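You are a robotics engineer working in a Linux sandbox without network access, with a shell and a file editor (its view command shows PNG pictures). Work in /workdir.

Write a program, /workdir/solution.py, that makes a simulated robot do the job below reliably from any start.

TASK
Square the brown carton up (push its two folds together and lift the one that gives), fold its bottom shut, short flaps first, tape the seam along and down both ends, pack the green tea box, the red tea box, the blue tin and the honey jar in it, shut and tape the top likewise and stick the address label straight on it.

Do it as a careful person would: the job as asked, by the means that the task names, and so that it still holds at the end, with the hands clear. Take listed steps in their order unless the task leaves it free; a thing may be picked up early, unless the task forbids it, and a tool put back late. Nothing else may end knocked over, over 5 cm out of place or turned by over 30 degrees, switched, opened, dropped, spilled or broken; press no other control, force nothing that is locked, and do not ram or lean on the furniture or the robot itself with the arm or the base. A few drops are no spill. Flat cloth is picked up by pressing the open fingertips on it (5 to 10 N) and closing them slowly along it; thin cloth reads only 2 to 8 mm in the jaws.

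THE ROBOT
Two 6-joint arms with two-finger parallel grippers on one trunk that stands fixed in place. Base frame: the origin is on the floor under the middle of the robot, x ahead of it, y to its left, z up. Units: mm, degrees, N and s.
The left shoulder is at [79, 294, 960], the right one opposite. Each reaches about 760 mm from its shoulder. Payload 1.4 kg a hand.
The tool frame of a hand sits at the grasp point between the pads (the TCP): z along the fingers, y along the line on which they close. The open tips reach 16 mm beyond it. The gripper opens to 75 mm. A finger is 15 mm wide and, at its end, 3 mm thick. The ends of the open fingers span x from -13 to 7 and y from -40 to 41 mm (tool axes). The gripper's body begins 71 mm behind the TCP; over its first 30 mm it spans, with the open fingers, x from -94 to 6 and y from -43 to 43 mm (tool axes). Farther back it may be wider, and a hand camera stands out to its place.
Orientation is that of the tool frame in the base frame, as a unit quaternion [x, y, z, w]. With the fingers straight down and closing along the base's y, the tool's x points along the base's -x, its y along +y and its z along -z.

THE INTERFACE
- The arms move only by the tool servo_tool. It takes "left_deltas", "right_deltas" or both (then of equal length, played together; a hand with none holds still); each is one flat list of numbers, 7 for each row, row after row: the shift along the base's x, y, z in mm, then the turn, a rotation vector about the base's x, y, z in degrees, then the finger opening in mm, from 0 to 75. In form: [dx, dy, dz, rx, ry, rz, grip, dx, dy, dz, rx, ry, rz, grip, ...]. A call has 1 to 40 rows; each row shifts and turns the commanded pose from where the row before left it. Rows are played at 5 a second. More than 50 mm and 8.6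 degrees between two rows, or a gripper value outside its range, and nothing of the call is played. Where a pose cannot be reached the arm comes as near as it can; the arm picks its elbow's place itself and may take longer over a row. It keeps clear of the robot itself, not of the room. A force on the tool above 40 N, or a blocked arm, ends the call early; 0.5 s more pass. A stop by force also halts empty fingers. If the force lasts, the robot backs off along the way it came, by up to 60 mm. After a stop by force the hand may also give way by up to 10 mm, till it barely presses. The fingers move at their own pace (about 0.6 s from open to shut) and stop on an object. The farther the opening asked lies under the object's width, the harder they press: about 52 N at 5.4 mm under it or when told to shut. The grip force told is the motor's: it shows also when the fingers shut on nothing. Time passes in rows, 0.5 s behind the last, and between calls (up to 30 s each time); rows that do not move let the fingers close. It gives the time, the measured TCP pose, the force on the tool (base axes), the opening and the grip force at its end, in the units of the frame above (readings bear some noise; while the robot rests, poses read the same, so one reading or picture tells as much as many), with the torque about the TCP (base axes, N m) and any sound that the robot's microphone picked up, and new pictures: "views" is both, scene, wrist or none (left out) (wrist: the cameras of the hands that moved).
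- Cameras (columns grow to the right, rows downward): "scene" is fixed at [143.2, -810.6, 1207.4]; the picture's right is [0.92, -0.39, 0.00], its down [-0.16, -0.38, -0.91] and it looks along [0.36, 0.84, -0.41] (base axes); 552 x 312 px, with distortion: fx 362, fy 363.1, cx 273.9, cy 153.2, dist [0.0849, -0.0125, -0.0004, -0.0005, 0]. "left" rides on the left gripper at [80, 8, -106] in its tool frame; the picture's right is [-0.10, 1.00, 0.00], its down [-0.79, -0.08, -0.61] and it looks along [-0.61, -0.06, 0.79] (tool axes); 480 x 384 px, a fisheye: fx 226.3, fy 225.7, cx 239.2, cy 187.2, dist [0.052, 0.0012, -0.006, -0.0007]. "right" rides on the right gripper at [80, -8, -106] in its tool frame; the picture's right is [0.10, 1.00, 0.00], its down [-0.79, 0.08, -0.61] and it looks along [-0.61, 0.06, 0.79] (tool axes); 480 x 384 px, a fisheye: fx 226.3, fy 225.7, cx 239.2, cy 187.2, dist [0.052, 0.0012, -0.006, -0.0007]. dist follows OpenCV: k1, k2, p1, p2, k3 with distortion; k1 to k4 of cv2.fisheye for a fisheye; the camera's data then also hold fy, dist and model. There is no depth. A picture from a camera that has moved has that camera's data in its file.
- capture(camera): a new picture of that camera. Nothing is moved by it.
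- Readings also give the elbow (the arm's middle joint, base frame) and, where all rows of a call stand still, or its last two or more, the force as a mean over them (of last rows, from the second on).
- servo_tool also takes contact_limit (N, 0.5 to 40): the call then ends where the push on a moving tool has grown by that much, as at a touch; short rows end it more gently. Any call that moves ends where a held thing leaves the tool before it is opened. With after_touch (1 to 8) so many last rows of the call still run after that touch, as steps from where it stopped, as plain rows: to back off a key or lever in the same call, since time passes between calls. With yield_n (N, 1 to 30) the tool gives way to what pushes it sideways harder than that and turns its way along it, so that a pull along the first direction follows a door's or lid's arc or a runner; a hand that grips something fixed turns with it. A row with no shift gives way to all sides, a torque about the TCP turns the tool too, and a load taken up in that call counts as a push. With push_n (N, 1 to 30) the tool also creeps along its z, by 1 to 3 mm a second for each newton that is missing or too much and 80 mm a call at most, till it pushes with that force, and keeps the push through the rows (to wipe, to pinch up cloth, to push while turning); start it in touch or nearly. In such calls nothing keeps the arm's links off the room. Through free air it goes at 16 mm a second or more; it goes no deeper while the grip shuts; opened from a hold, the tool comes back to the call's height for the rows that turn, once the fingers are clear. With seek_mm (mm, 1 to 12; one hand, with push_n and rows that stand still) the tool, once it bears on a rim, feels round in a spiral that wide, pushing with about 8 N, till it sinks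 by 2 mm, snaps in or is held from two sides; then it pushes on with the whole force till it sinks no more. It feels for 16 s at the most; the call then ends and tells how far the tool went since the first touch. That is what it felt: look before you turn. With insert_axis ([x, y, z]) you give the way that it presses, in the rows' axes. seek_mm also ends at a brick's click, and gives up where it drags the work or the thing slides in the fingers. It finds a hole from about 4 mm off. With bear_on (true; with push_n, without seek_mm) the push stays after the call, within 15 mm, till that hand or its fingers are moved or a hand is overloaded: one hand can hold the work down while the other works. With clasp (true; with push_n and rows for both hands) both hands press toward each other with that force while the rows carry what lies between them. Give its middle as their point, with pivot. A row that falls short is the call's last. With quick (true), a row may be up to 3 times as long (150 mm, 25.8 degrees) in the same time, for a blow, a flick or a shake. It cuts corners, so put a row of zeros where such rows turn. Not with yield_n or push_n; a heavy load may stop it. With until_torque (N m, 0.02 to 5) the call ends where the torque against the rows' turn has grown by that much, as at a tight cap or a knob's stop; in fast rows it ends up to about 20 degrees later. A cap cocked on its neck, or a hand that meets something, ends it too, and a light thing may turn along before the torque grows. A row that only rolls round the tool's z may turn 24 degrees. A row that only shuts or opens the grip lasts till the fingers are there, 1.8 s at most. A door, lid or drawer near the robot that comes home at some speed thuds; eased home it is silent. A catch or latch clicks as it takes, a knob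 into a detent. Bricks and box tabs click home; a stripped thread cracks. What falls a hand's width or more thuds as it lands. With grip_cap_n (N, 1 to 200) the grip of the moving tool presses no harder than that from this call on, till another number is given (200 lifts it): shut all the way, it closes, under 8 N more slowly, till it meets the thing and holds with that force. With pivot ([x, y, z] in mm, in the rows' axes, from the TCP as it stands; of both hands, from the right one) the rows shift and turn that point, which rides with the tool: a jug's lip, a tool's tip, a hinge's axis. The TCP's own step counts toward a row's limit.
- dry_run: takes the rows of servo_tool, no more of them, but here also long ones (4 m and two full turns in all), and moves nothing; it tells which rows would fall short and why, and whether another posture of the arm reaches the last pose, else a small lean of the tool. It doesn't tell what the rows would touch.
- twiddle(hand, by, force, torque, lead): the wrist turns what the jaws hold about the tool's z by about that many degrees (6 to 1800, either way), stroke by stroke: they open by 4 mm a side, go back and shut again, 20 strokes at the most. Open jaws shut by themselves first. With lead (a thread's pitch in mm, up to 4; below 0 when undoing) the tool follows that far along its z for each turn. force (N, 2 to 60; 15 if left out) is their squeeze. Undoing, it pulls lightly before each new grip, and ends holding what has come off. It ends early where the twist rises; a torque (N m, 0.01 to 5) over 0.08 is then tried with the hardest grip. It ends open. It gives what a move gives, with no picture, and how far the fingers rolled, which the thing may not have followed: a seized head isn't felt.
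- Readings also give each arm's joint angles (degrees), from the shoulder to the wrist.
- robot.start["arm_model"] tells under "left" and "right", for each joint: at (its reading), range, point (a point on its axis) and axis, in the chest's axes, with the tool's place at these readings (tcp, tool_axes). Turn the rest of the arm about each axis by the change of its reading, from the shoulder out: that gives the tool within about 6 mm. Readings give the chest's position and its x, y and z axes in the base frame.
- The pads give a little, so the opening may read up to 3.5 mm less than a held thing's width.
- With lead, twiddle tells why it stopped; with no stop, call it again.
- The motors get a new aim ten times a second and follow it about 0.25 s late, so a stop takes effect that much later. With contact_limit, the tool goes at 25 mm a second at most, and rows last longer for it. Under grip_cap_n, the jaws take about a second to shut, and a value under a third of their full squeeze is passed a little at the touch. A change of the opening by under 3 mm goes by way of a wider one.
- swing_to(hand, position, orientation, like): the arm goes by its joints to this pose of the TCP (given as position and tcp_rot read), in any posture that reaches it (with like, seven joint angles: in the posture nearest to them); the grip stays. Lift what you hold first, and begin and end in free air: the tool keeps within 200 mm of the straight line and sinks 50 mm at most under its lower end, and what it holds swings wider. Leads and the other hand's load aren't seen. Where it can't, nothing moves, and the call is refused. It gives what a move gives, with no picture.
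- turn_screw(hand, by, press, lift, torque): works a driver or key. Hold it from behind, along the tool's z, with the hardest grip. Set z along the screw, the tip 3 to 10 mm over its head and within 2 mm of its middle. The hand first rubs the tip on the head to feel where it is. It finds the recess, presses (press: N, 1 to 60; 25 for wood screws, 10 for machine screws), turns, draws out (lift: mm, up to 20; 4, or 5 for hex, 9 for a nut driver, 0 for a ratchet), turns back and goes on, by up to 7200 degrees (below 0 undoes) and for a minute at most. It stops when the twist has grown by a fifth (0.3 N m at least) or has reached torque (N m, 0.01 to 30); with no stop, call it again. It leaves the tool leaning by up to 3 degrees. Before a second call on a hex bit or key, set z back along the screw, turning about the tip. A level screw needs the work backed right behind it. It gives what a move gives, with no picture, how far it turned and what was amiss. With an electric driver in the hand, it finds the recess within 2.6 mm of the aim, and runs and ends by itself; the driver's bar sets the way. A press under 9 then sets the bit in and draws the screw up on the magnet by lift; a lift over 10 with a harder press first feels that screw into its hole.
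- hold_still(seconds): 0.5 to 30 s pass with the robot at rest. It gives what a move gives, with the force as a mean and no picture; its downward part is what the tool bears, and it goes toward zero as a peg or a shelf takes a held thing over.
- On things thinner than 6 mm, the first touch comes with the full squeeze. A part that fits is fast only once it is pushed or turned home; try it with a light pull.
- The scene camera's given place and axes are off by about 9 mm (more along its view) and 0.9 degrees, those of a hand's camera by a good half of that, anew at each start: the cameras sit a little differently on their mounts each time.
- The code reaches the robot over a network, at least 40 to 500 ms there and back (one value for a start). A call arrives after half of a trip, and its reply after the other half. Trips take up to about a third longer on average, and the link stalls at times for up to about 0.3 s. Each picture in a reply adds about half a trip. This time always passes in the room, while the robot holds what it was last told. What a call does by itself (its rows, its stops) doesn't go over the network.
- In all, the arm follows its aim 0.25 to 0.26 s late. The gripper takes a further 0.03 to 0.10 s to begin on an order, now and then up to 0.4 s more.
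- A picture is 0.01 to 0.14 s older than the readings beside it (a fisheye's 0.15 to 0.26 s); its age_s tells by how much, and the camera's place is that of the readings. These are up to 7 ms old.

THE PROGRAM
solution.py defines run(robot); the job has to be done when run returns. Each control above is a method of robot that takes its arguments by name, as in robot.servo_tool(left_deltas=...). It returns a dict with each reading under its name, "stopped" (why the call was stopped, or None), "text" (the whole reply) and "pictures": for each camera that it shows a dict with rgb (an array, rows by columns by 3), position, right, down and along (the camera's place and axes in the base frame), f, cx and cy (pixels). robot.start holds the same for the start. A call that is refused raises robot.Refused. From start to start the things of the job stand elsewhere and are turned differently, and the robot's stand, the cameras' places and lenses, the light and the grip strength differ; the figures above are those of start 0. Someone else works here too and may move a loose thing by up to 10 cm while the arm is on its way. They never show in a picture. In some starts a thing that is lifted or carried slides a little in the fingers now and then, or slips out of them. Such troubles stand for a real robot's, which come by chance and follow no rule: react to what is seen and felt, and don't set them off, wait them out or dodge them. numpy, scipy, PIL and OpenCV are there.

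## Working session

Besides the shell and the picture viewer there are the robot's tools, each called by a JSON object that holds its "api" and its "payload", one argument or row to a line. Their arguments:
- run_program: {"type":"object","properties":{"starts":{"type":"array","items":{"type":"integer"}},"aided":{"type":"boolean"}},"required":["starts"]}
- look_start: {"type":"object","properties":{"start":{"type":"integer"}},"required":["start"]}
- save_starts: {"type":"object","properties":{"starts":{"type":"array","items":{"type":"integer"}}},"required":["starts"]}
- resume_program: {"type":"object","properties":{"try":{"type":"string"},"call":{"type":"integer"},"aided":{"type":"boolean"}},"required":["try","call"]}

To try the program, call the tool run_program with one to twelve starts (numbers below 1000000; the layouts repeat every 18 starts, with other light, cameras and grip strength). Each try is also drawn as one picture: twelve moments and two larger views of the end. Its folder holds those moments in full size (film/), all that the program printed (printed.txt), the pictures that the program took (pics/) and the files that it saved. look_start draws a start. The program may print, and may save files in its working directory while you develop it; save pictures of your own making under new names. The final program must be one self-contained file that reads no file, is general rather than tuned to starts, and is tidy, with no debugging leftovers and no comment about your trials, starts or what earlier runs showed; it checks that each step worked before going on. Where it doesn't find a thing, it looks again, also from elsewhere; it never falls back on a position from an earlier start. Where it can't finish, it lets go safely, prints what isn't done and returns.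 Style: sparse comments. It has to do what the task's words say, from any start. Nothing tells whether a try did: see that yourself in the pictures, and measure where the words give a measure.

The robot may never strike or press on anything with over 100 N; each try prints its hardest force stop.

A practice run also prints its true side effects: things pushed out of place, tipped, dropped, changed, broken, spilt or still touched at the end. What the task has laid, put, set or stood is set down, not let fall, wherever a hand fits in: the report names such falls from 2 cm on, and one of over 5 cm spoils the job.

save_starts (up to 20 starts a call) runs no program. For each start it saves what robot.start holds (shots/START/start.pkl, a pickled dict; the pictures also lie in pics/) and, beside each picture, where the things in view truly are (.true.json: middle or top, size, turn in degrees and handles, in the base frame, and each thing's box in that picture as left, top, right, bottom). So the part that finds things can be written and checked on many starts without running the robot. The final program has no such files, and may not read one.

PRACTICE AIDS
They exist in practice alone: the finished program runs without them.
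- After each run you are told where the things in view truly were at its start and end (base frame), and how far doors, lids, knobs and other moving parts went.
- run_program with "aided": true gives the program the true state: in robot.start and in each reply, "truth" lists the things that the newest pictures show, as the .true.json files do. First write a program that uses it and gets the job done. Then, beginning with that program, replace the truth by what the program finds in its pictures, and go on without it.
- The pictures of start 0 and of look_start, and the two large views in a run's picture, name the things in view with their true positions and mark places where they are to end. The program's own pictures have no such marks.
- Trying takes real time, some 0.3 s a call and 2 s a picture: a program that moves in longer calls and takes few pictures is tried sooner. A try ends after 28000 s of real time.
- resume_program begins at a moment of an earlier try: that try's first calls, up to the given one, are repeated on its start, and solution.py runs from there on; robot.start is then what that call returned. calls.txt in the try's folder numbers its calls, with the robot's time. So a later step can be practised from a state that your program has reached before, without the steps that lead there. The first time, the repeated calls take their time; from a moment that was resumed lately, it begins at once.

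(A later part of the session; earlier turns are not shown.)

```bash
cd /workdir && cat src/kin.py src/cam.py src/body.py
```

```text
import numpy as np
import cv2
from scipy.spatial.transform import Rotation as Rot

HANDS = ('left', 'right')
SIDE = {'left': 1.0, 'right': -1.0}
X, Y, Z = np.eye(3)


def unit(v):
    v = np.asarray(v, float)
    return v / np.linalg.norm(v)


def turn(axis, deg):
    K = np.cross(np.eye(3), unit(axis))
    a = np.radians(deg)[..., None, None]
    return np.eye(3) + np.sin(a) * K + (1.0 - np.cos(a)) * (K @ K)


def rotvec(R):
    return Rot.from_matrix(R).as_rotvec(degrees=True)


def from_rotvec(v):
    return Rot.from_rotvec(v, degrees=True).as_matrix()


def sd(deg):
    return np.sin(np.radians(deg))


def cd(deg):
    return np.cos(np.radians(deg))


def pose(p=(0, 0, 0), R=np.eye(3)):
    T = np.zeros(np.broadcast_shapes(np.shape(p)[:-1], np.shape(R)[:-2]) + (4, 4))
    T[..., :3, :3], T[..., :3, 3], T[..., 3, 3] = R, p, 1.0
    return T


def spun(axis, deg):
    return pose(R=turn(axis, deg))


def inv(T):
    return np.linalg.inv(T)


def at(T, p):
    return np.asarray(p, float) @ T[:3, :3].T + T[:3, 3]


def heading(v):
    return np.degrees(np.arctan2(v[1], v[0]))


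def axes(z, x):
    """Axes with the given z, and x as near to the given one as may be."""
    z = unit(z)
    x = unit(np.asarray(x, float) - z * np.dot(x, z))
    return np.column_stack([x, np.cross(z, x), z])


def blend(A, B, t):
    return pose(A[:3, 3] + t * (B[:3, 3] - A[:3, 3]), from_rotvec(t * rotvec(B[:3, :3] @ A[:3, :3].T)) @ A[:3, :3])


def wrap(a, period=360.0):
    return (a + period / 2) % period - period / 2


LOW = np.array([-148.0, -88.0, 20.0, -88.0, 2.0, -118.0])
HIGH = np.array([173.0, 118.0, 175.0, 88.0, 178.0, 118.0])
STIFFNESS = np.array([80.0, 80.0, 80.0, 10.0, 10.0, 10.0])


def chain(hand, q):
    """Tool pose, and each joint's point and axis, at the six joint angles."""
    s = SIDE[hand]
    q = np.moveaxis(np.asarray(q, float), -1, 0)
    R = turn(Z, -s * q[0])
    p1 = np.array([60.0, 300.0 * s, 960.0]) + 0.0 * R[..., 0]
    p2 = p1 + 20.0 * R[..., 0]
    p3 = p2 + 264.0 * (R @ turn(Y, q[1]))[..., 2]
    p4 = p3 + 252.2 * (R @ turn(Y, q[1] + q[2] - 13.76))[..., 2]
    R4 = R @ turn(Y, q[1] + q[2] + q[3])
    p5 = p4 + 74.0 * R4[..., 2]
    R5 = R4 @ turn(X, -s * (q[4] - 90.0))
    R6 = R5 @ turn(Z, -s * q[5])
    return (pose(p5 + R6 @ [44.0, 0.0, 166.2], R6), np.stack([p1, p2, p3, p4, p5, p5], -2),
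            np.stack([-s * R[..., 2], R[..., 1], R[..., 1], R[..., 1], -s * R4[..., 0], -s * R5[..., 2]], -2))


def joints(hand, T):
    """Joint angles for a tool pose and their least margin in degrees (below 0: out of reach)."""
    s = SIDE[hand]
    w = np.moveaxis(T[..., :3, :] @ [-44.0, 0.0, -166.2, 1.0] - [60.0, 300.0 * s, 960.0], -1, 0)
    az = heading(w)
    M = turn(Z, -az) @ T[..., :3, :3]
    pitch = wrap(heading([M[..., 2, 2], M[..., 0, 2]]) - 135.0) + 135.0
    side = np.degrees(np.arcsin(np.clip(-M[..., 1, 2], -1, 1)))
    roll = heading([M[..., 1, 1], M[..., 1, 0]])
    r, h = np.hypot(w[0], w[1]) - 20.0 - 74.0 * sd(pitch), w[2] - 74.0 * cd(pitch)
    c = (r * r + h * h - 264.0 ** 2 - 252.2 ** 2) / (2 * 264.0 * 252.2)
    bend = np.degrees(np.arccos(np.clip(c, -1, 1)))
    q2, q3 = heading([h, r]) - heading([264.0 + 252.2 * cd(bend), 252.2 * sd(bend)]), bend + 13.76
    q = np.stack([-s * az, q2, q3, pitch - q2 - q3, 90.0 - s * side, -s * roll], -1)
    return q, np.minimum(q - LOW, HIGH - q).min(-1) - 100.0 * np.maximum(0.0, c - 1.0)


class View:
    """One picture with its lens; T is the camera's pose in the base frame."""

    def __init__(self, pic, T=None):
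        self.rgb = np.asarray(pic['rgb'], np.uint8)
        self.f = np.array([pic['f'], pic.get('fy', pic['f'])], float)
        self.c = np.array([pic['cx'], pic['cy']], float)
        self.k = np.asarray(pic.get('dist', np.zeros(5)), float)
        self.fish = pic.get('model') == 'fisheye'
        R = np.column_stack([pic['right'], pic['down'], pic['along']])
        self.told = pose(pic['position'], Rot.from_matrix(R).as_matrix())
        self.T = self.told if T is None else T

    def project(self, P, T=None):
        p = at(inv(self.T if T is None else T), P)
        k = self.k
        if self.fish:
            r = np.hypot(p[..., 0], p[..., 1]) + 1e-9
            a = np.minimum(np.arctan2(r, p[..., 2]), 1.6)
            d = p[..., :2] * (a * (1 + k[0] * a ** 2 + k[1] * a ** 4 + k[2] * a ** 6 + k[3] * a ** 8) / r)[..., None]
        else:
            n = p[..., :2] / np.maximum(p[..., 2:], 1.0)
            x, y = n[..., 0], n[..., 1]
            r2 = np.minimum(x * x + y * y, 3.0)
            s = 1 + k[0] * r2 + k[1] * r2 ** 2 + k[4] * r2 ** 3
            d = np.stack([x * s + 2 * k[2] * x * y + k[3] * (r2 + 2 * x * x),
                          y * s + k[2] * (r2 + 2 * y * y) + 2 * k[3] * x * y], -1)
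        return d * self.f + self.c

    def rays(self, px):
        px = np.asarray(px, float)
        d = (px - self.c) / self.f
        k = self.k
        rd = np.linalg.norm(d, axis=-1, keepdims=True) + 1e-9
        a = rd.copy()
        for _ in range(8):
            a = rd / (1 + k[0] * a ** 2 + k[1] * a ** 4 + (k[2] * a ** 6 + k[3] * a ** 8 if self.fish else k[4] * a ** 6))
        if not self.fish:
            a = np.arctan(a)
        return np.concatenate([d / rd * np.sin(a), np.cos(a)], -1) @ self.T[:3, :3].T

    def on_plane(self, px, z):
        r, o = self.rays(px), self.T[:3, 3]
        return o + r * ((z - o[2]) / np.minimum(r[..., 2], -1e-3))[..., None]


TABLE = 740.0
FINGER = np.array([(2, 14.5, 1.6), (-8, 14.5, 1.6), (3, 3, 3), (-19, 3, 3), (1, -11, 4.5), (-15, -11, 4.5),
                   (-31, -11, 4.5), (0, -27, 7), (-22, -27, 7), (-43, -27, 7), (-5, -45, 12), (-32, -45, 12),
                   (-57, -45, 12), (-5, -61, 12), (-42, -62, 12), (-80, -62, 12)])
PALM = np.array([(x, y, -79, 14) for x in (-8, -44, -80) for y in (-30, 0, 30)]
                + [(-44, 0, -112, 30), (-44, 0, -150, 32), (-44, 0, -188, 34), (-80, 0, -105, 16),
                   (0, 0, -126, 10), (25, 0, -124, 11), (52, 0, -122, 12), (82, 0, -116, 22)], float)
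RADII = np.concatenate([FINGER[:, 2], FINGER[:, 2], PALM[:, 3], [42, 44, 36, 36, 40, 45, 55, 45, 45]])
ROOM = np.concatenate([np.tile(np.clip(0.14 * (16 - FINGER[:, 1]), 2, 12), 2), np.full(len(PALM), 14), np.full(9, 20)])
TIPS = np.array([0, 1, len(FINGER), len(FINGER) + 1])


def box(T, lo, hi):
    lo, hi = np.array(lo, float), np.array(hi, float)
    return inv(T @ pose((lo + hi) / 2)), np.abs(hi - lo) / 2


def gaps(P, boxes):
    """Distance of each point from the nearest box."""
    flat = P.reshape(-1, 3).T
    best = np.full(flat.shape[1], 1e3)
    for T, half in boxes:
        d = np.abs(T[:3, :3] @ flat + T[:3, 3:]) - half[:, None]
        best = np.minimum(best, np.sqrt((np.maximum(d, 0) ** 2).sum(0)) + np.minimum(d.max(0), 0))
    return best.reshape(P.shape[:-1])


STAND = box(np.eye(4), [-300, -420, 788], [168, 420, 860])
TOP = box(np.eye(4), [0, -2000, 0], [2000, 2000, TABLE])


class Arm:
    """Geometry of one arm. Joint angles are as read; poses are as they truly are."""

    def __init__(self, hand):
        self.hand = hand
        self.base = np.eye(4)
        self.offset = np.zeros(6)
        self.mount = np.eye(4)
        self.hold()

    def hold(self, balls=np.zeros((0, 4)), weight=0.0, centre=(0, 0, 0)):
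        self.held, self.weight, self.centre = np.array(balls, float), weight, centre
        self.radii = np.concatenate([RADII, self.held[:, 3]])
        self.room = np.concatenate([ROOM, np.full(len(balls), 10.0)])

    def tool(self, q):
        return self.base @ chain(self.hand, q + self.offset)[0]

    def solve(self, T):
        q, margin = joints(self.hand, inv(self.base) @ T)
        q = q - self.offset
        return q, np.minimum(np.minimum(q - LOW, HIGH - q).min(-1), margin + 5.0)

    def give(self, q, force, point):
        """How far the joints must be aimed past q to put this force on a point of the tool."""
        T, P, A = chain(self.hand, q + self.offset)
        arms = (T[..., :3, :3] @ np.asarray(point, float)[..., None])[..., 0] + T[..., :3, 3]
        torque = (A * np.cross(arms[..., None, :] - P, np.asarray(force, float)[..., None, :])).sum(-1)
        return np.degrees(torque / 1000.0 / STIFFNESS)

    def balls(self, q, grip):
        T, P, A = chain(self.hand, q + self.offset)
        fingers = [np.column_stack([FINGER[:, 0], s * (grip / 2 + FINGER[:, 2]), FINGER[:, 1]]) for s in (1, -1)]
        place = lambda p: p @ np.swapaxes(T[..., :3, :3], -1, -2) + T[..., None, :3, 3]
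        _, p2, p3, p4, p5, _ = np.moveaxis(P, -2, 0)
        links = ([p5 + 65.0 * SIDE[self.hand] * A[..., 4, :]] + [p4 + t * (p3 - p4) for t in np.linspace(0, 1, 6)]
                 + [p3 + t * (p2 - p3) for t in (0.3, 0.6)])
        return at(self.base, np.concatenate([place(np.vstack(fingers + [PALM[:, :3]])), np.stack(links, -2),
                                             place(self.held[:, :3])], -2))

    def clearance(self, q, grip, boxes, touched=(), other=None):
        """Least gap round the arm as a share of what is wanted; the fingertips may meet the touched boxes."""
        P = self.balls(q, grip)
        gap = gaps(P, touched)
        gap[..., TIPS] = 1e3
        gap = np.minimum(gap, gaps(P, boxes))
        if other is not None:
            Q, radii = other
            square = (P * P).sum(-1)[..., None] + (Q * Q).sum(-1)[..., None, :] - 2 * P @ np.swapaxes(Q, -1, -2)
            gap = np.minimum(gap, (np.sqrt(np.abs(square)) - radii).min(-1) - 10.0)
        return ((gap - self.radii) / self.room).min(-1)


LENGTH, WIDTH, HEIGHT, BOARD, FLAP = 220.0, 150.0, 101.0, 3.5, 75.0


class Carton:
    """The squared carton: T lies in its middle, with x along its length and z toward the end being worked on."""

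    def __init__(self, T, near=(0, 0, 0, 0), far=(0, 0, 0, 0)):
        self.T, self.near, self.far = T, list(near), list(far)

    @staticmethod
    def hinge(k, angle=0.0, end=1):
        """Frame of flap k (even: short): x along its crease, y out of the carton, z toward its edge."""
        out, up = (WIDTH / 2, HEIGHT / 2) if k % 2 else (LENGTH / 2, HEIGHT / 2 - BOARD)
        return spun(Z, 90.0 * k - 90.0) @ spun(Y, 90.0 - 90.0 * end) @ pose([0, out + BOARD / 2, up]) @ spun(X, angle)

    def boxes(self, near=None):
        found = []
        for k in range(4):
            half = (LENGTH if k % 2 else WIDTH) / 2
            found.append(box(self.T @ self.hinge(k), [-half - BOARD, -2, -HEIGHT], [half + BOARD, 2, 0]))
            for end, angles in ((1, self.near if near is None else near), (-1, self.far)):
                found.append(box(self.T @ self.hinge(k, angles[k], end), [-half, -2, 0], [half, 2, FLAP]))
        return found
```

```bash
cd /workdir && cat src/rig.py src/dev.py exp/lib1.py
```

```text
class Failed(Exception):
    pass


FRICTION = np.array([0.13, 0.35, 0.25, 0.2, 0.2, 0.25])
ATTITUDES = np.array([turn(Z, az) @ turn(Y, 180.0 - lean) @ turn(Z, roll)
                      for lean in range(0, 91, 10)
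                      for az in np.linspace(0, 360, max(1, int(34 * sd(lean))), endpoint=False)
                      for roll in range(0, 360, 20)])


def other(hand):
    return HANDS[hand == 'left']


def short(value, wanted):
    return np.maximum(0.0, 1.0 - value / wanted)


class Rig:
    """Moves both arms along joint paths."""

    def __init__(self, robot):
        self.robot = robot
        self.arm = {h: Arm(h) for h in HANDS}
        self.take(robot.start)
        self.sent = dict(self.q)
        self.aim = dict(self.q)
        self.bias = {h: np.zeros(6) for h in HANDS}
        self.drag = {h: np.zeros(6) for h in HANDS}
        self.grip = {h: 75.0 for h in HANDS}
        self.dice = np.random.default_rng(0)

    def take(self, reply):
        self.now = reply
        self.q = {h: np.delete(reply[h + '_joint angles'], 2) for h in HANDS}

    def tool(self, h):
        return self.arm[h].tool(self.q[h])

    def shape(self, h, q=None):
        return self.arm[h].balls(self.q[h] if q is None else q, self.grip[h]), self.arm[h].radii

    def reach(self, h, T, force=(0, 0, 0), point=(0, 0, 0)):
        q, margin = self.arm[h].solve(T)
        if margin < -1.5:
            raise Failed(f'the {h} arm cannot reach {T[:3, 3].round()}')
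        return q + self.arm[h].give(q, force, point)

    def move(self, step=20.0, grip=None, rest=0, **options):
        """Takes each named hand through its joint angles or poses; with both, they pass their points together."""
        paths = {h: options.pop(h) for h in HANDS if h in options}
        paths = {h: [self.aim[h]] + [p if np.ndim(p) == 1 else self.reach(h, p)
                                     for p in (path if isinstance(path, list) else [path])] for h, path in paths.items()}
        for h in paths:
            self.grip[h] = float(self.grip[h] if grip is None else grip.get(h, self.grip[h]) if isinstance(grip, dict) else grip)
        rows = []
        for k in range(1, max(map(len, paths.values()))):
            legs = {h: (p[min(k - 1, len(p) - 1)], p[min(k, len(p) - 1)]) for h, p in paths.items()}
            count = 1
            for h, (a, b) in legs.items():
                T = chain(h, np.linspace(a, b, 9))[0]
                way = np.linalg.norm(np.diff(T[:, :3, 3], axis=0), axis=1).max() / step
                spin = np.linalg.norm(rotvec(T[1:, :3, :3] @ np.swapaxes(T[:-1, :3, :3], 1, 2)), axis=1).max() / 6.5
                count = max(count, int(np.ceil(8 * max(way, spin))), int(np.ceil(np.abs(b - a).max() / 8)))
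            rows += [{h: a + (b - a) * (i + 1) / count for h, (a, b) in legs.items()} for i in range(count)]
        rows += rows[-1:] * rest
        views = options.pop('views', 'none')
        for k in range(0, len(rows), 40):
            self.play(rows[k:k + 40], dict(options, views=views if k + 40 >= len(rows) else 'none'))

    def play(self, rows, options):
        for h in rows[0]:
            arm, deltas = self.arm[h], []
            for row in rows:
                self.drag[h] = np.clip(self.drag[h] + 2.0 * (row[h] - self.aim[h]), -FRICTION, FRICTION)
                q = row[h] + self.bias[h] + self.drag[h] + arm.give(row[h], arm.weight * Z, arm.centre)
                q = np.clip(q, LOW, HIGH)
                A, B = chain(h, self.sent[h])[0], chain(h, q)[0]
                deltas += [*(B[:3, 3] - A[:3, 3]), *rotvec(B[:3, :3] @ A[:3, :3].T), self.grip[h]]
                self.aim[h], self.sent[h] = row[h], q
            options[h + '_deltas'] = [float(d) for d in deltas]
        self.take(self.robot.servo_tool(**options))
        if self.now['stopped'] or 'out of reach' in self.now['text']:
            for h in rows[0]:
                self.aim[h] = self.sent[h] = self.q[h]
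            raise Failed('a move was cut short')

    def settle(self, rounds=2, **goals):
        """Trims the aim in free air until the hands are where they should be."""
        goals = {h: g if np.ndim(g) == 1 else self.reach(h, g) for h, g in goals.items()}
        if any(np.abs(q - self.aim[h]).max() > 1e-6 for h, q in goals.items()):
            self.move(step=12.0, **goals)
        for _ in range(rounds):
            off = {h: q for h, q in goals.items()
                   if np.linalg.norm((self.arm[h].tool(q) - self.tool(h))[:3, 3]) > 1.2}
            for h, q in off.items():
                self.bias[h] = np.clip(self.bias[h] + q - self.q[h], -2.5, 2.5)
            if off:
                self.move(**off)

    def route(self, h, goal, boxes, grip):
        arm, start, rest = self.arm[h], self.aim[h], self.shape(other(h))
        ends = arm.clearance(np.array([start, goal]), grip, boxes, other=rest)
        weights = np.array([1.0, 1.0, 0.8, 0.5, 0.4, 0.2])

        def fault(nodes, spacing):
            along = np.concatenate([[0], np.cumsum(np.linalg.norm(np.diff(nodes, axis=0) * weights, axis=1) + 1e-6)])
            s = np.linspace(0, along[-1], int(along[-1] / spacing) + 3)
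            q = np.column_stack([np.interp(s, along, column) for column in nodes.T])
            wanted = np.minimum(1.5, np.minimum(ends[0] + 0.08 * s, ends[1] + 0.08 * (along[-1] - s)) - 0.2)
            return max(0.0, (wanted - arm.clearance(q, grip, boxes, other=rest)).max()), along[-1]

        best = np.linspace(start, goal, 4)
        bad, length = fault(best, 1.2)
        for k in range(900 * (bad > 0)):
            nodes = best.copy() if k % 4 else np.linspace(start, goal, 4)
            noise = self.dice.normal(size=(2, 6)) * self.dice.integers(0, 2, (2, 1)) + self.dice.normal(size=6) * (k % 3 == 0)
            nodes[1:3] = np.clip(nodes[1:3] + noise * self.dice.choice([2.0, 5.0, 12.0]) / np.sqrt(weights), LOW + 3, HIGH - 3)
            rough = fault(nodes, 8.0)
            if 200 * rough[0] + rough[1] < 200 * bad + length:
                fine = fault(nodes, 1.2)
                if 200 * fine[0] + fine[1] < 200 * bad + length:
                    best, (bad, length) = nodes, fine
            if bad == 0 and k > 60:
                break
        if bad > 0.9:
            raise Failed(f'the {h} arm finds no free way')
        return list(best[1:])

    def travel(self, h, goal, boxes, grip=None, **options):
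        goal = goal if np.ndim(goal) == 1 else self.reach(h, goal)
        grip = self.grip[h] if grip is None else grip
        self.move(**{h: self.route(h, goal, boxes, grip)}, **{'step': 32.0, **options}, grip=grip)

    def stance(self, h, tip, marks, grip, boxes, liking=lambda R: 0.0, rivals=None, choices=None, swing=False):
        """Best attitudes for taking a point of the tool through marks of (frame, force, touched boxes).

        The attitude is fixed in the marks' frames or, with swing, turns evenly on the way.
        Returns a cost and the tool's pose in such a frame as a function of the share of the way.
        """
        arm = self.arm[h]

        def poses(R, w, t):
            return pose(R=from_rotvec((t - 0.5) * w) @ R) @ pose(-np.asarray(tip, float))

        def costs(R, w, keep):
            cost = liking(R) + (np.linalg.norm(w, axis=1) / 120.0) ** 2
            solved, strain = [], []
            for t, (T, force, _) in zip(np.linspace(0, 1, len(marks)), marks):
                q, margin = arm.solve(T @ poses(R, w, t))
                aimed = q + arm.give(q, force, tip) if np.any(force) and len(R) < 1000 else q
                margin = np.minimum(margin, np.minimum(aimed - LOW, HIGH - aimed).min(-1) + 2)
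                strain.append(3.0 * short(margin, 9.0) ** 2 + 0.2 * short(margin, 30.0))
                solved.append((q, aimed))
            cost += np.max(strain, 0) + 20.0 * np.any(np.abs(np.diff([q for q, _ in solved], axis=0)) > 70, axis=(0, 2))
            order = np.argsort(cost)[:keep]
            room = np.full(len(order), 9.0)
            for k in np.roll(np.arange(len(marks)), 1):
                (q, aimed), rival = solved[k], rivals and rivals[min(k, len(rivals) - 1)]
                room = np.minimum(room, arm.clearance(q[order], grip, boxes, marks[k][2], rival))
                if aimed is not q:
                    room = np.minimum(room, arm.clearance(aimed[order], grip, [STAND], other=rival))
                total = cost[order] + 3.0 * short(room, 1.0) ** 2 + 0.2 * short(room, 2.0)
                alive = np.argsort(total)[:max(60, len(order) // 3)]
                order, room, total = order[alive], room[alive], total[alive]
            return total[:8], R[order[:8]], w[order[:8]]

        R = ATTITUDES if choices is None else choices
        cost, R, w = costs(R, np.zeros((len(R), 3)), 2000)
        for spread in (8.0, 6.0, 5.0, 4.0, 2.0) if swing else (6.0, 3.0) if choices is None else ():
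            noise = self.dice.normal(size=(2, 15 * len(R), 3)) * spread
            noise[:, :len(R)] = 0
            cost, R, w = costs(from_rotvec(noise[0]) @ np.tile(R, (15, 1, 1)), np.tile(w, (15, 1)) + 2 * swing * noise[1], 120)
        return cost[0], lambda t=0.5: poses(R[0], w[0], np.clip(t, 0, 1))


import pickle, time, glob, os
np.set_printoptions(precision=1, suppress=True, linewidth=200, legacy='1.25')
_print = print
def print(*a):
    with open('out.txt', 'a') as f: _print(' '.join(str(x) for x in a).replace('. ', ' ').replace('.]', ']').replace('   ', ' ').replace('  ', ' ').replace('[ ', '['), file=f)

class DevRig(Rig):
    def __init__(self, robot, st=None, res=None):
        self.truth, self.n, self.live = {}, 0, False
        Rig.__init__(self, robot)
        if st is not None:
            cal = pickle.load(open('/workdir/cal.pkl', 'rb'))
            for h in HANDS:
                p = cal[st, h]; B = pose([60, 300*SIDE[h], 900]); a = self.arm[h]
                a.base = B @ pose(p['base'][:3], from_rotvec(p['base'][3:])) @ inv(B); a.offset = p['dq']; a.mount = pose(p['mount'][:3], from_rotvec(p['mount'][3:]))
            self.truth = pickle.load(open('/workdir/layouts.pkl', 'rb'))[st % 18]
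        if res:
            with open(glob.glob('/workdir/runs/%03d_start%s' % (res[0], st if st is not None else '*'))[0] + '/log.pkl', 'rb') as f:
                while True:
                    e = pickle.load(f)
                    for t in e.get('truth', []): self.truth[t['name'].replace('brown carton ', '')] = dict(t, n=e['n'])
                    if e['n'] == res[1]: break
            self.n, self.grip = e['n'], e['grip']
            if 'cmd' in e:
                self.sent = {h: self.arm[h].solve(e['cmd'][h])[0] for h in HANDS}; self.aim = dict(self.sent)
            else:
                for k in ('sent', 'aim', 'bias', 'drag'): setattr(self, k, e[k])
                for h in HANDS: self.arm[h].__dict__.update(e['arms'][h])
        self.live = True
        self.note(self.now)
    def take(self, r):
        Rig.take(self, r)
        if self.live:
            self.n += 1
            odd = [l[:170] for l in r['text'].split('\n') if l and not l.startswith(('left_', 'right_', 'time_s', 'chest')) and 'joints allow' not in l]
            if odd: print('   #%d' % self.n, odd)
            self.note(r)
    def note(self, r):
        for t in r.get('truth', []): self.truth[t['name'].replace('brown carton ', '')] = dict(t, n=self.n)
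        e = {k: v for k, v in r.items() if k != 'text'}
        e.update(n=self.n, arms={h: self.arm[h].__dict__ for h in HANDS}, **{k: getattr(self, k) for k in ('sent', 'aim', 'bias', 'drag', 'grip')})
        with open('log.pkl', 'ab') as f: pickle.dump(e, f)
    def stance(self, h, tip, marks, grip, boxes, liking=lambda R: 0.0, rivals=None, **kw):
        cost, G = Rig.stance(self, h, tip, marks, grip, boxes, liking, rivals, **kw)
        if cost > getattr(self, 'why', 1.0):
            arm = self.arm[h]; s = ''
            for k, (t, (T, F, touched)) in enumerate(zip(np.linspace(0, 1, len(marks)), marks)):
                q, m = arm.solve(T @ G(t)); a = q + arm.give(q, F, tip); riv = rivals and rivals[min(k, len(rivals) - 1)]
                mm = np.minimum(np.minimum(a - LOW, HIGH - a) + 2, np.minimum(q - LOW, HIGH - q))
                P = arm.balls(q, grip); gt = (gaps(P, touched) - arm.radii) / arm.room; gt[TIPS] = 9; gb = (gaps(P, boxes) - arm.radii) / arm.room
                v = {'J%d' % (mm.argmin() + 1): min(m, mm.min()) / 9, 'carton%d' % gt.argmin(): gt.min(), 'room%d' % gb.argmin(): gb.min(), 'rival': arm.clearance(q, grip, [], other=riv), 'aimed': arm.clearance(a, grip, [STAND], other=riv)}
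                s += ''.join(' %d:%s=%.1f' % (k, n, x) for n, x in v.items() if x < .6)
            print('    why', h, s)
        return cost, G
    def carton(self):
        """True frame of the carton: middle, x = u (right), y toward back wall reversed, z toward the top flaps."""
        return true_carton({k: t for k, t in self.truth.items() if t.get('n') == self.n} or self.truth)
    def show(self, tag='', hands=HANDS, tips=None, K=None):
        s = '#%d t%.0f %s' % (self.n, self.now['time_s'], tag)
        for h in hands:
            p = at(self.tool(h), (tips or {}).get(h, [-3, 0, 16]))
            s += ' | %s %s F%s' % (h[0], (p if K is None else at(inv(K), p)).round(), np.round(self.now[h + '_wrist_force']))
        T = {k: t for k, t in self.truth.items() if t.get('n') == self.n}
        C = self.carton()
        if C is not None: s += ' | C %s y%.0f up%.0f' % (C[:3, 3].round(), heading(C[:3, 0]), np.degrees(np.arcsin(C[2, 2] * .99999)))
        s += ' ' + ' '.join('%s%.0f' % (''.join(w[0] for w in k.split()[:2]), t['now']) for k, t in sorted(T.items()) if 'now' in t and abs(t['now']) > 1.5 and k not in ('back wall', 'right wall' if 'left wall' in T else ''))
        print(s)

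def true_carton(T):
    a = [T[k]['now'] if k != 'back wall' else 180 - T[k]['now'] for k in ('left wall', 'right wall', 'back wall') if k in T]
    a = a[0] if a else 90.0
    e = np.array([cd(a), 0, sd(a)]); n = np.array([sd(a), 0, -cd(a)]); o = -75 * e
    side = {'front': (o, -Z, 50.75), 'back': (o + 150 * e, Z, 50.75), 'left': (-110 * X, -n, 47.25), 'right': (110 * X, n, 47.25)}
    A, B, D, E = [], [], [], []
    for k, (c, out, hv) in side.items():
        name = 'brown carton' if k == 'front' else k + ' wall'
        if name in T: A.append(c + 1.75 * out); B.append(T[name]['centre'])
        if k != 'front' and name in T: D.append(-Y); E.append(T[name]['axis'])
        for end, s in (('top', 1), ('bottom', -1)):
            t = T.get('%s %s flap' % (k, end))
            if t: A.append(c + s * hv * Y + 1.75 * out); B.append(t['pivot']); D.append(np.cross(s * Y, -out)); E.append(t['axis'])
    if len(A) < 2: return None
    A, B = np.array(A), np.array(B, float)
    R = Rot.align_vectors(np.vstack([B - B.mean(0), 60 * np.array(E)]), np.vstack([A - A.mean(0), 60 * np.array(D)]))[0].as_matrix()
    true_carton.res = (B - B.mean(0)) @ R - (A - A.mean(0))
    return pose(B.mean(0) - R @ A.mean(0), R @ np.column_stack([X, -Z, Y]))

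def true_boxes(g, skip=()):
    out = [STAND, TOP]
    for k, t in g.truth.items():
        if k in ('green tea box', 'red tea box', 'blue tin', 'honey jar', 'address label', 'label feeder', 'red tape gun', 'carton leaflet') and k not in skip:
            T = pose(t['centre'], turn(Z, t['yaw'])); h = np.array(t['size']) / 2
            if k == 'carton leaflet': out.append(box(T @ spun(X, -36), [-210, -2, -165], [210, 60, 165]))
            else: out.append(box(T, -h, h))
    return out

def guarded(f):
    def run(robot):
        try: f(robot)
        except Exception as e:
            import traceback
            print('EXC', repr(e)[:200], [(t.name, t.lineno) for t in traceback.extract_tb(e.__traceback__)][1:])
    return run

TIP = np.array([-3., 0, 16])
def upright(g):
    K = g.carton()
    return pose(K[:3, 3], turn(Z, heading(K[:3, 0])))
def fold(g, B, k, top, base, hold, F0):
    K = upright(g); C = Carton(K, base); G = {}
    def fr(h, a, off=0):
        H = K @ C.hinge(k[h], a)
        return pose(at(H, [0, 4 + off, 60]), np.eye(3)), -H[:3, 1]
    A = np.linspace(0, top, 6); riv = None
    for h in HANDS:
        marks = [(fr(h, a)[0], F0*fr(h, a)[1], C.boxes([a if i in k.values() else base[i] for i in range(4)])) for a in A]
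        cost, G[h] = g.stance(h, TIP, marks, 0, B, lambda R: (top == 100)*(1 - R[:, :, 0] @ (K @ C.hinge(k[h]))[:3, 1]), rivals=riv, swing=True)
        riv = [(g.arm[h].balls(g.reach(h, m[0] @ G[h](a/top)), 0), RADII) for a, m in zip(A, marks)]
        print(h, round(cost, 2), G[h](0)[:3, 2], G[h](1)[:3, 2], G[h](1)[:3, 0])
    def P(h, a, off=0, F=0): T, n = fr(h, a, off); return g.reach(h, T @ G[h](a/top), F*n, TIP)
    for h in HANDS: g.travel(h, P(h, 0, 20), B + C.boxes(), 0)
    g.settle(**{h: P(h, 0, 8) for h in HANDS}); g.show('', K=K)
    F = {h: F0*.6 for h in HANDS}
    def step(a):
        g.move(8, **{h: P(h, a, 0, F[h]) for h in HANDS}); g.show('%d %.1f %.1f' % (a, F['left'], F['right']), [])
        for h in HANDS:
            T, n = fr(h, a); soft = (at(g.arm[h].tool(P(h, a, 0, 1)), TIP) - T[:3, 3]) @ n
            F[h] = np.clip(F[h] + (T[:3, 3] - at(g.tool(h), TIP)) @ n / soft, 0, 9)
    for a in list(range(8, top, 12)) + [top]: step(a)
    g.move(**g.aim, views='scene')
    for i in range(hold): g.take(g.robot.hold_still(seconds=10))
    g.move(10, **{h: [P(h, a, 0, F[h]*max(0, 2.5*a/top-1.5)) for a in np.linspace(top, top*.5, 6)] + [P(h, top*.5, 20)] for h in HANDS}, views='scene'); g.show()

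def carry(g, B, C, path, driver=None, up=0, F=7):
    G = {}; K = path[0]
    def fr(h, T, off=0):
        A = T @ pose([-SIDE[h]*(113.5 + off), 0, up])
        return A if h == driver else pose(A[:3, 3], turn(Z, .5*wrap(heading(T[:3, 0]) - heading(K[:3, 0]))))
    for h in HANDS:
        s = SIDE[h]
        ch = np.array([turn(X, phi) @ axes(s*X, Y) @ turn(Y, tau) for phi in range(0, 360, 15) for tau in range(-45, 40, 5)])
        marks = [(fr(h, T), s*F*T[:3, 0], Carton(T, C.near, C.far).boxes()) for T in path]
        if h == driver: cost, G[h] = g.stance(h, TIP, marks, 70, B, lambda R: .2*np.abs(R[:, 2, 1]) + .5*(1 - s*R[:,0,2]), choices=ch)
        else: cost, G[h] = g.stance(h, TIP, marks, 0, B, lambda R: 1 - s*R[:, :, 2] @ K[:3, 0])
        print(h, round(cost, 2), (fr(h,K) @ G[h]())[:3, 2], (fr(h,K) @ G[h]())[:3, 0])
    def P(h, T, off=0, F=0): return g.reach(h, fr(h, T, off) @ G[h](), SIDE[h]*F*T[:3, 0], TIP)
    for h in HANDS: g.travel(h, P(h, K, 20), B + C.boxes(), 70*(h == driver))
    g.settle(**{h: P(h, K, 12) for h in HANDS})
    g.move(6, **{h: [P(h, K, 3), P(h, K, 3, F)] for h in HANDS})
    g.move(12, **{h: [P(h, T, 3, F) for T in path[1:]] for h in HANDS})
    g.move(6, **{h: [P(h, path[-1], 3), P(h, path[-1], 25)] for h in HANDS}); g.show('carried', K=g.carton())


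PARK = {h: np.array([0., 5, 85, 75, 90, 0]) for h in HANDS}
def park(g, B, hands=HANDS):
    for h in hands: g.travel(h, PARK[h], B)
def tuck(g, B, k, near, top=150):
    K = upright(g); C = Carton(K, near); a0 = near[k]
    def fr(a, off=0):
        H = K @ C.hinge(k, a); n = -H[:3, 1]; d = unit(n*.6 - Z)
        return pose(at(H, [0, 5 + off, 58])), d / (d @ n)
    def boxes(a): return C.boxes([a if i == k else near[i] for i in range(4)])
    A = np.linspace(a0, top, 5); S = {}
    for h in HANDS:
        S[h] = g.stance(h, TIP, [(fr(a)[0], 3.5*fr(a)[1], boxes(a)) for a in A], 0, B, lambda R: 1 + R[:, 2, 2], swing=True)
    h = min(S, key=lambda h: S[h][0]); G = S[h][1]
    print(h, [round(s[0], 2) for s in S.values()], G(0)[:3, 2], G(1)[:3, 2], G(1)[:3, 0])
    def P(a, F, off=0): T, n = fr(a, off); return g.reach(h, T @ G((a-a0)/(top-a0)), F*n, TIP)
    park(g, B + C.boxes(), [other(h)])
    g.travel(h, P(a0, 0, 15), B + C.boxes(), 0); g.settle(**{h: P(a0, 0, 8)})
    way = [P(a, min(4.3, .5 + (a - a0)/12)) for a in np.linspace(a0, top, 10)]
    g.move(8, **{h: way}); g.take(g.robot.hold_still(seconds=8)); g.show('deep', [h], K=K)
    g.move(10, **{h: [P(a, max(0, 3*(a-110)/40), 3) for a in np.linspace(top, 90, 6)] + [P(85, 0, 25)]}); g.show('', [])
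def shift(g, B, K1, near):
    K = upright(g)
    carry(g, B, Carton(K, near), [K] + [pose([0,0,10]) @ blend(K, K1, t) for t in np.linspace(0, 1, 6)] + [K1], up=30, F=5)
    if hasattr(g.robot, 'fake'): g.carton = lambda: K1
def pinches(s):
    return np.array([axes([-s*sd(f), 0, -cd(f)], c*np.cross(Y, [-s*sd(f), 0, -cd(f)])) for f in range(0, 115, 5) for c in (1, -1)])
def twist(g, B, h, k, near, top=76, K1=None):
    K = upright(g); C = Carton(K, near)
    s = np.sign(C.hinge(k)[0, 0]) * -SIDE[h]
    def fr(a): return K @ C.hinge(k, a) @ pose([s*102, 0, 63])
    def boxes(a): return [b for i, b in enumerate(C.boxes()) if i != 3*k + 1]
    A = np.linspace(0, top, 5)
    cost, G = g.stance(h, [0,0,0], [(fr(a), -5*Z, boxes(a)) for a in A], 4, B, choices=pinches(s)); G = G()
    print(h, round(cost, 2), G[:3, 2], G[:3, 0])
    g.travel(h, fr(0) @ G @ pose([0, 0, -45]), B + C.boxes(), 36); g.settle(**{h: g.aim[h]})
    g.move(10, **{h: fr(0) @ G}); g.move(grip=0, rest=3, **{h: g.aim[h]}); g.show('grip %.1f' % g.now[h + '_opening'], [h], K=K)
    if K1 is not None:
        D = inv(K) @ fr(0) @ G
        g.move(8, **{h: [g.reach(h, pose([0,0,8]) @ blend(K, K1, t) @ D, Z) for t in (0,.5,1)] + [K1 @ D]}); K = K1; g.show('shifted', [h], K=K)
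        if hasattr(g.robot, 'fake'): g.carton = lambda: K1
    g.move(8, **{h: [g.reach(h, fr(a) @ G, -5*Z) for a in np.linspace(0, top + 2, 12)]}, views='scene'); g.take(g.robot.hold_still(seconds=8)); g.show('', [h], K=K)
    g.move(8, **{h: [g.reach(h, fr(a) @ G, -F*Z) for a, F in zip(np.linspace(top, .6*top, 4), (5, 3, 1.5, 0))]})
    g.move(grip=24, rest=1, **{h: g.aim[h]}); g.move(10, **{h: fr(.6*top) @ G @ pose([0, 0, -45])}); g.show('', [])
def clamp(g, B, h, near, u, F=12, liking=lambda R: 0):
    K = upright(g); C = Carton(K, near)
    def fr(a, off=0): return K @ pose([u, 0, 50.75 + 60*cd(a) + 3.5 + off])
    def op(a): return 2*(76.75 - 60*sd(a))
    A = np.linspace(min(near[1], near[3]), 90, 5)
    ch = np.array([turn(Y, f) @ axes(-Z, c*X) for f in range(-60, 61, 5) for c in (1, -1)])
    cost, G = g.stance(h, TIP, [(fr(a, 3), -F*Z, C.boxes([90, a, 90, a])) for a in A], 70, B, liking, choices=ch); G = G()
    print(h, round(cost, 2), G[:3, 2], G[:3, 0])
    g.travel(h, fr(A[0], 25) @ G, B + C.boxes(), min(75, op(A[0]))); g.settle(**{h: fr(A[0], 10) @ G})
    for a, f in zip(A, np.linspace(2, F, 5)): g.move(10, grip=min(75, op(a)), **{h: g.reach(h, fr(a) @ G, -f*Z, TIP)}); g.show('', [h], K=K)
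GRIP = pose([-48, -17.5, 0], axes([sd(20), 0, -cd(20)], X))
ROLLER = np.array([141.5, -50.5, 0])
GUN = np.array([(x, -17.5, 0, 20) for x in (-135, -100, -65)] + [(36 + 30*cd(a), 8 + 30*sd(a), 0, 30) for a in range(0, 360, 60)] + [(110, -25, 0, 26)], float)
def fetch(g, B):
    t = g.truth['red tape gun']; T = pose([*t['centre'][:2], 769], turn(Z, t['yaw'])) @ GRIP
    while g.arm['right'].solve(T)[0][5] > 113: T = pose(T[:3, 3], turn(Z, 1) @ T[:3, :3])
    g.travel('right', pose([0,0,60]) @ T, B, 60); g.settle(right=pose([0,0,20]) @ T); g.settle(right=T)
    g.move(grip=0, rest=4, right=g.aim['right'])
    g.arm['right'].hold(np.column_stack([at(inv(GRIP), GUN[:, :3]), GUN[:, 3]]), 4.0, at(inv(GRIP), [15, -5, 0]))
    g.move(10, right=pose([0,0,90]) @ T); g.show('gun %.1f' % g.now['right_opening'], ['right'])
def gunpose(K, u, w, down): return K @ pose([u, 0, w], axes(-Y, -Z) @ turn(Z, -down)) @ pose(-ROLLER) @ GRIP
RT = at(inv(GRIP), ROLLER)
def force(g, h, point=TIP):
    a = g.arm[h]; J = np.array([a.give(g.q[h], f, point) for f in np.eye(3)]).T
    return np.linalg.lstsq(J, g.aim[h] - g.q[h], rcond=None)[0]
CAM = {h: pose([80, 8*SIDE[h], -106], axes([-.61, -.06*SIDE[h], .79], [-.1*SIDE[h], 1, 0])) for h in HANDS}
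def look(g, h, eye, target, B, views='wrist'):
    d = unit(np.asarray(target) - eye); c = CAM[h][:3,:3] @ [0, -.35, .94]
    cost, G = g.stance(h, CAM[h][:3, 3], [(pose(eye), (0,0,0), [])], g.grip[h], B, lambda R: 6*(1 - R @ c @ d), rivals=[g.shape(other(h))])
    g.travel(h, pose(eye) @ G(), B, views=views, rest=1)
```

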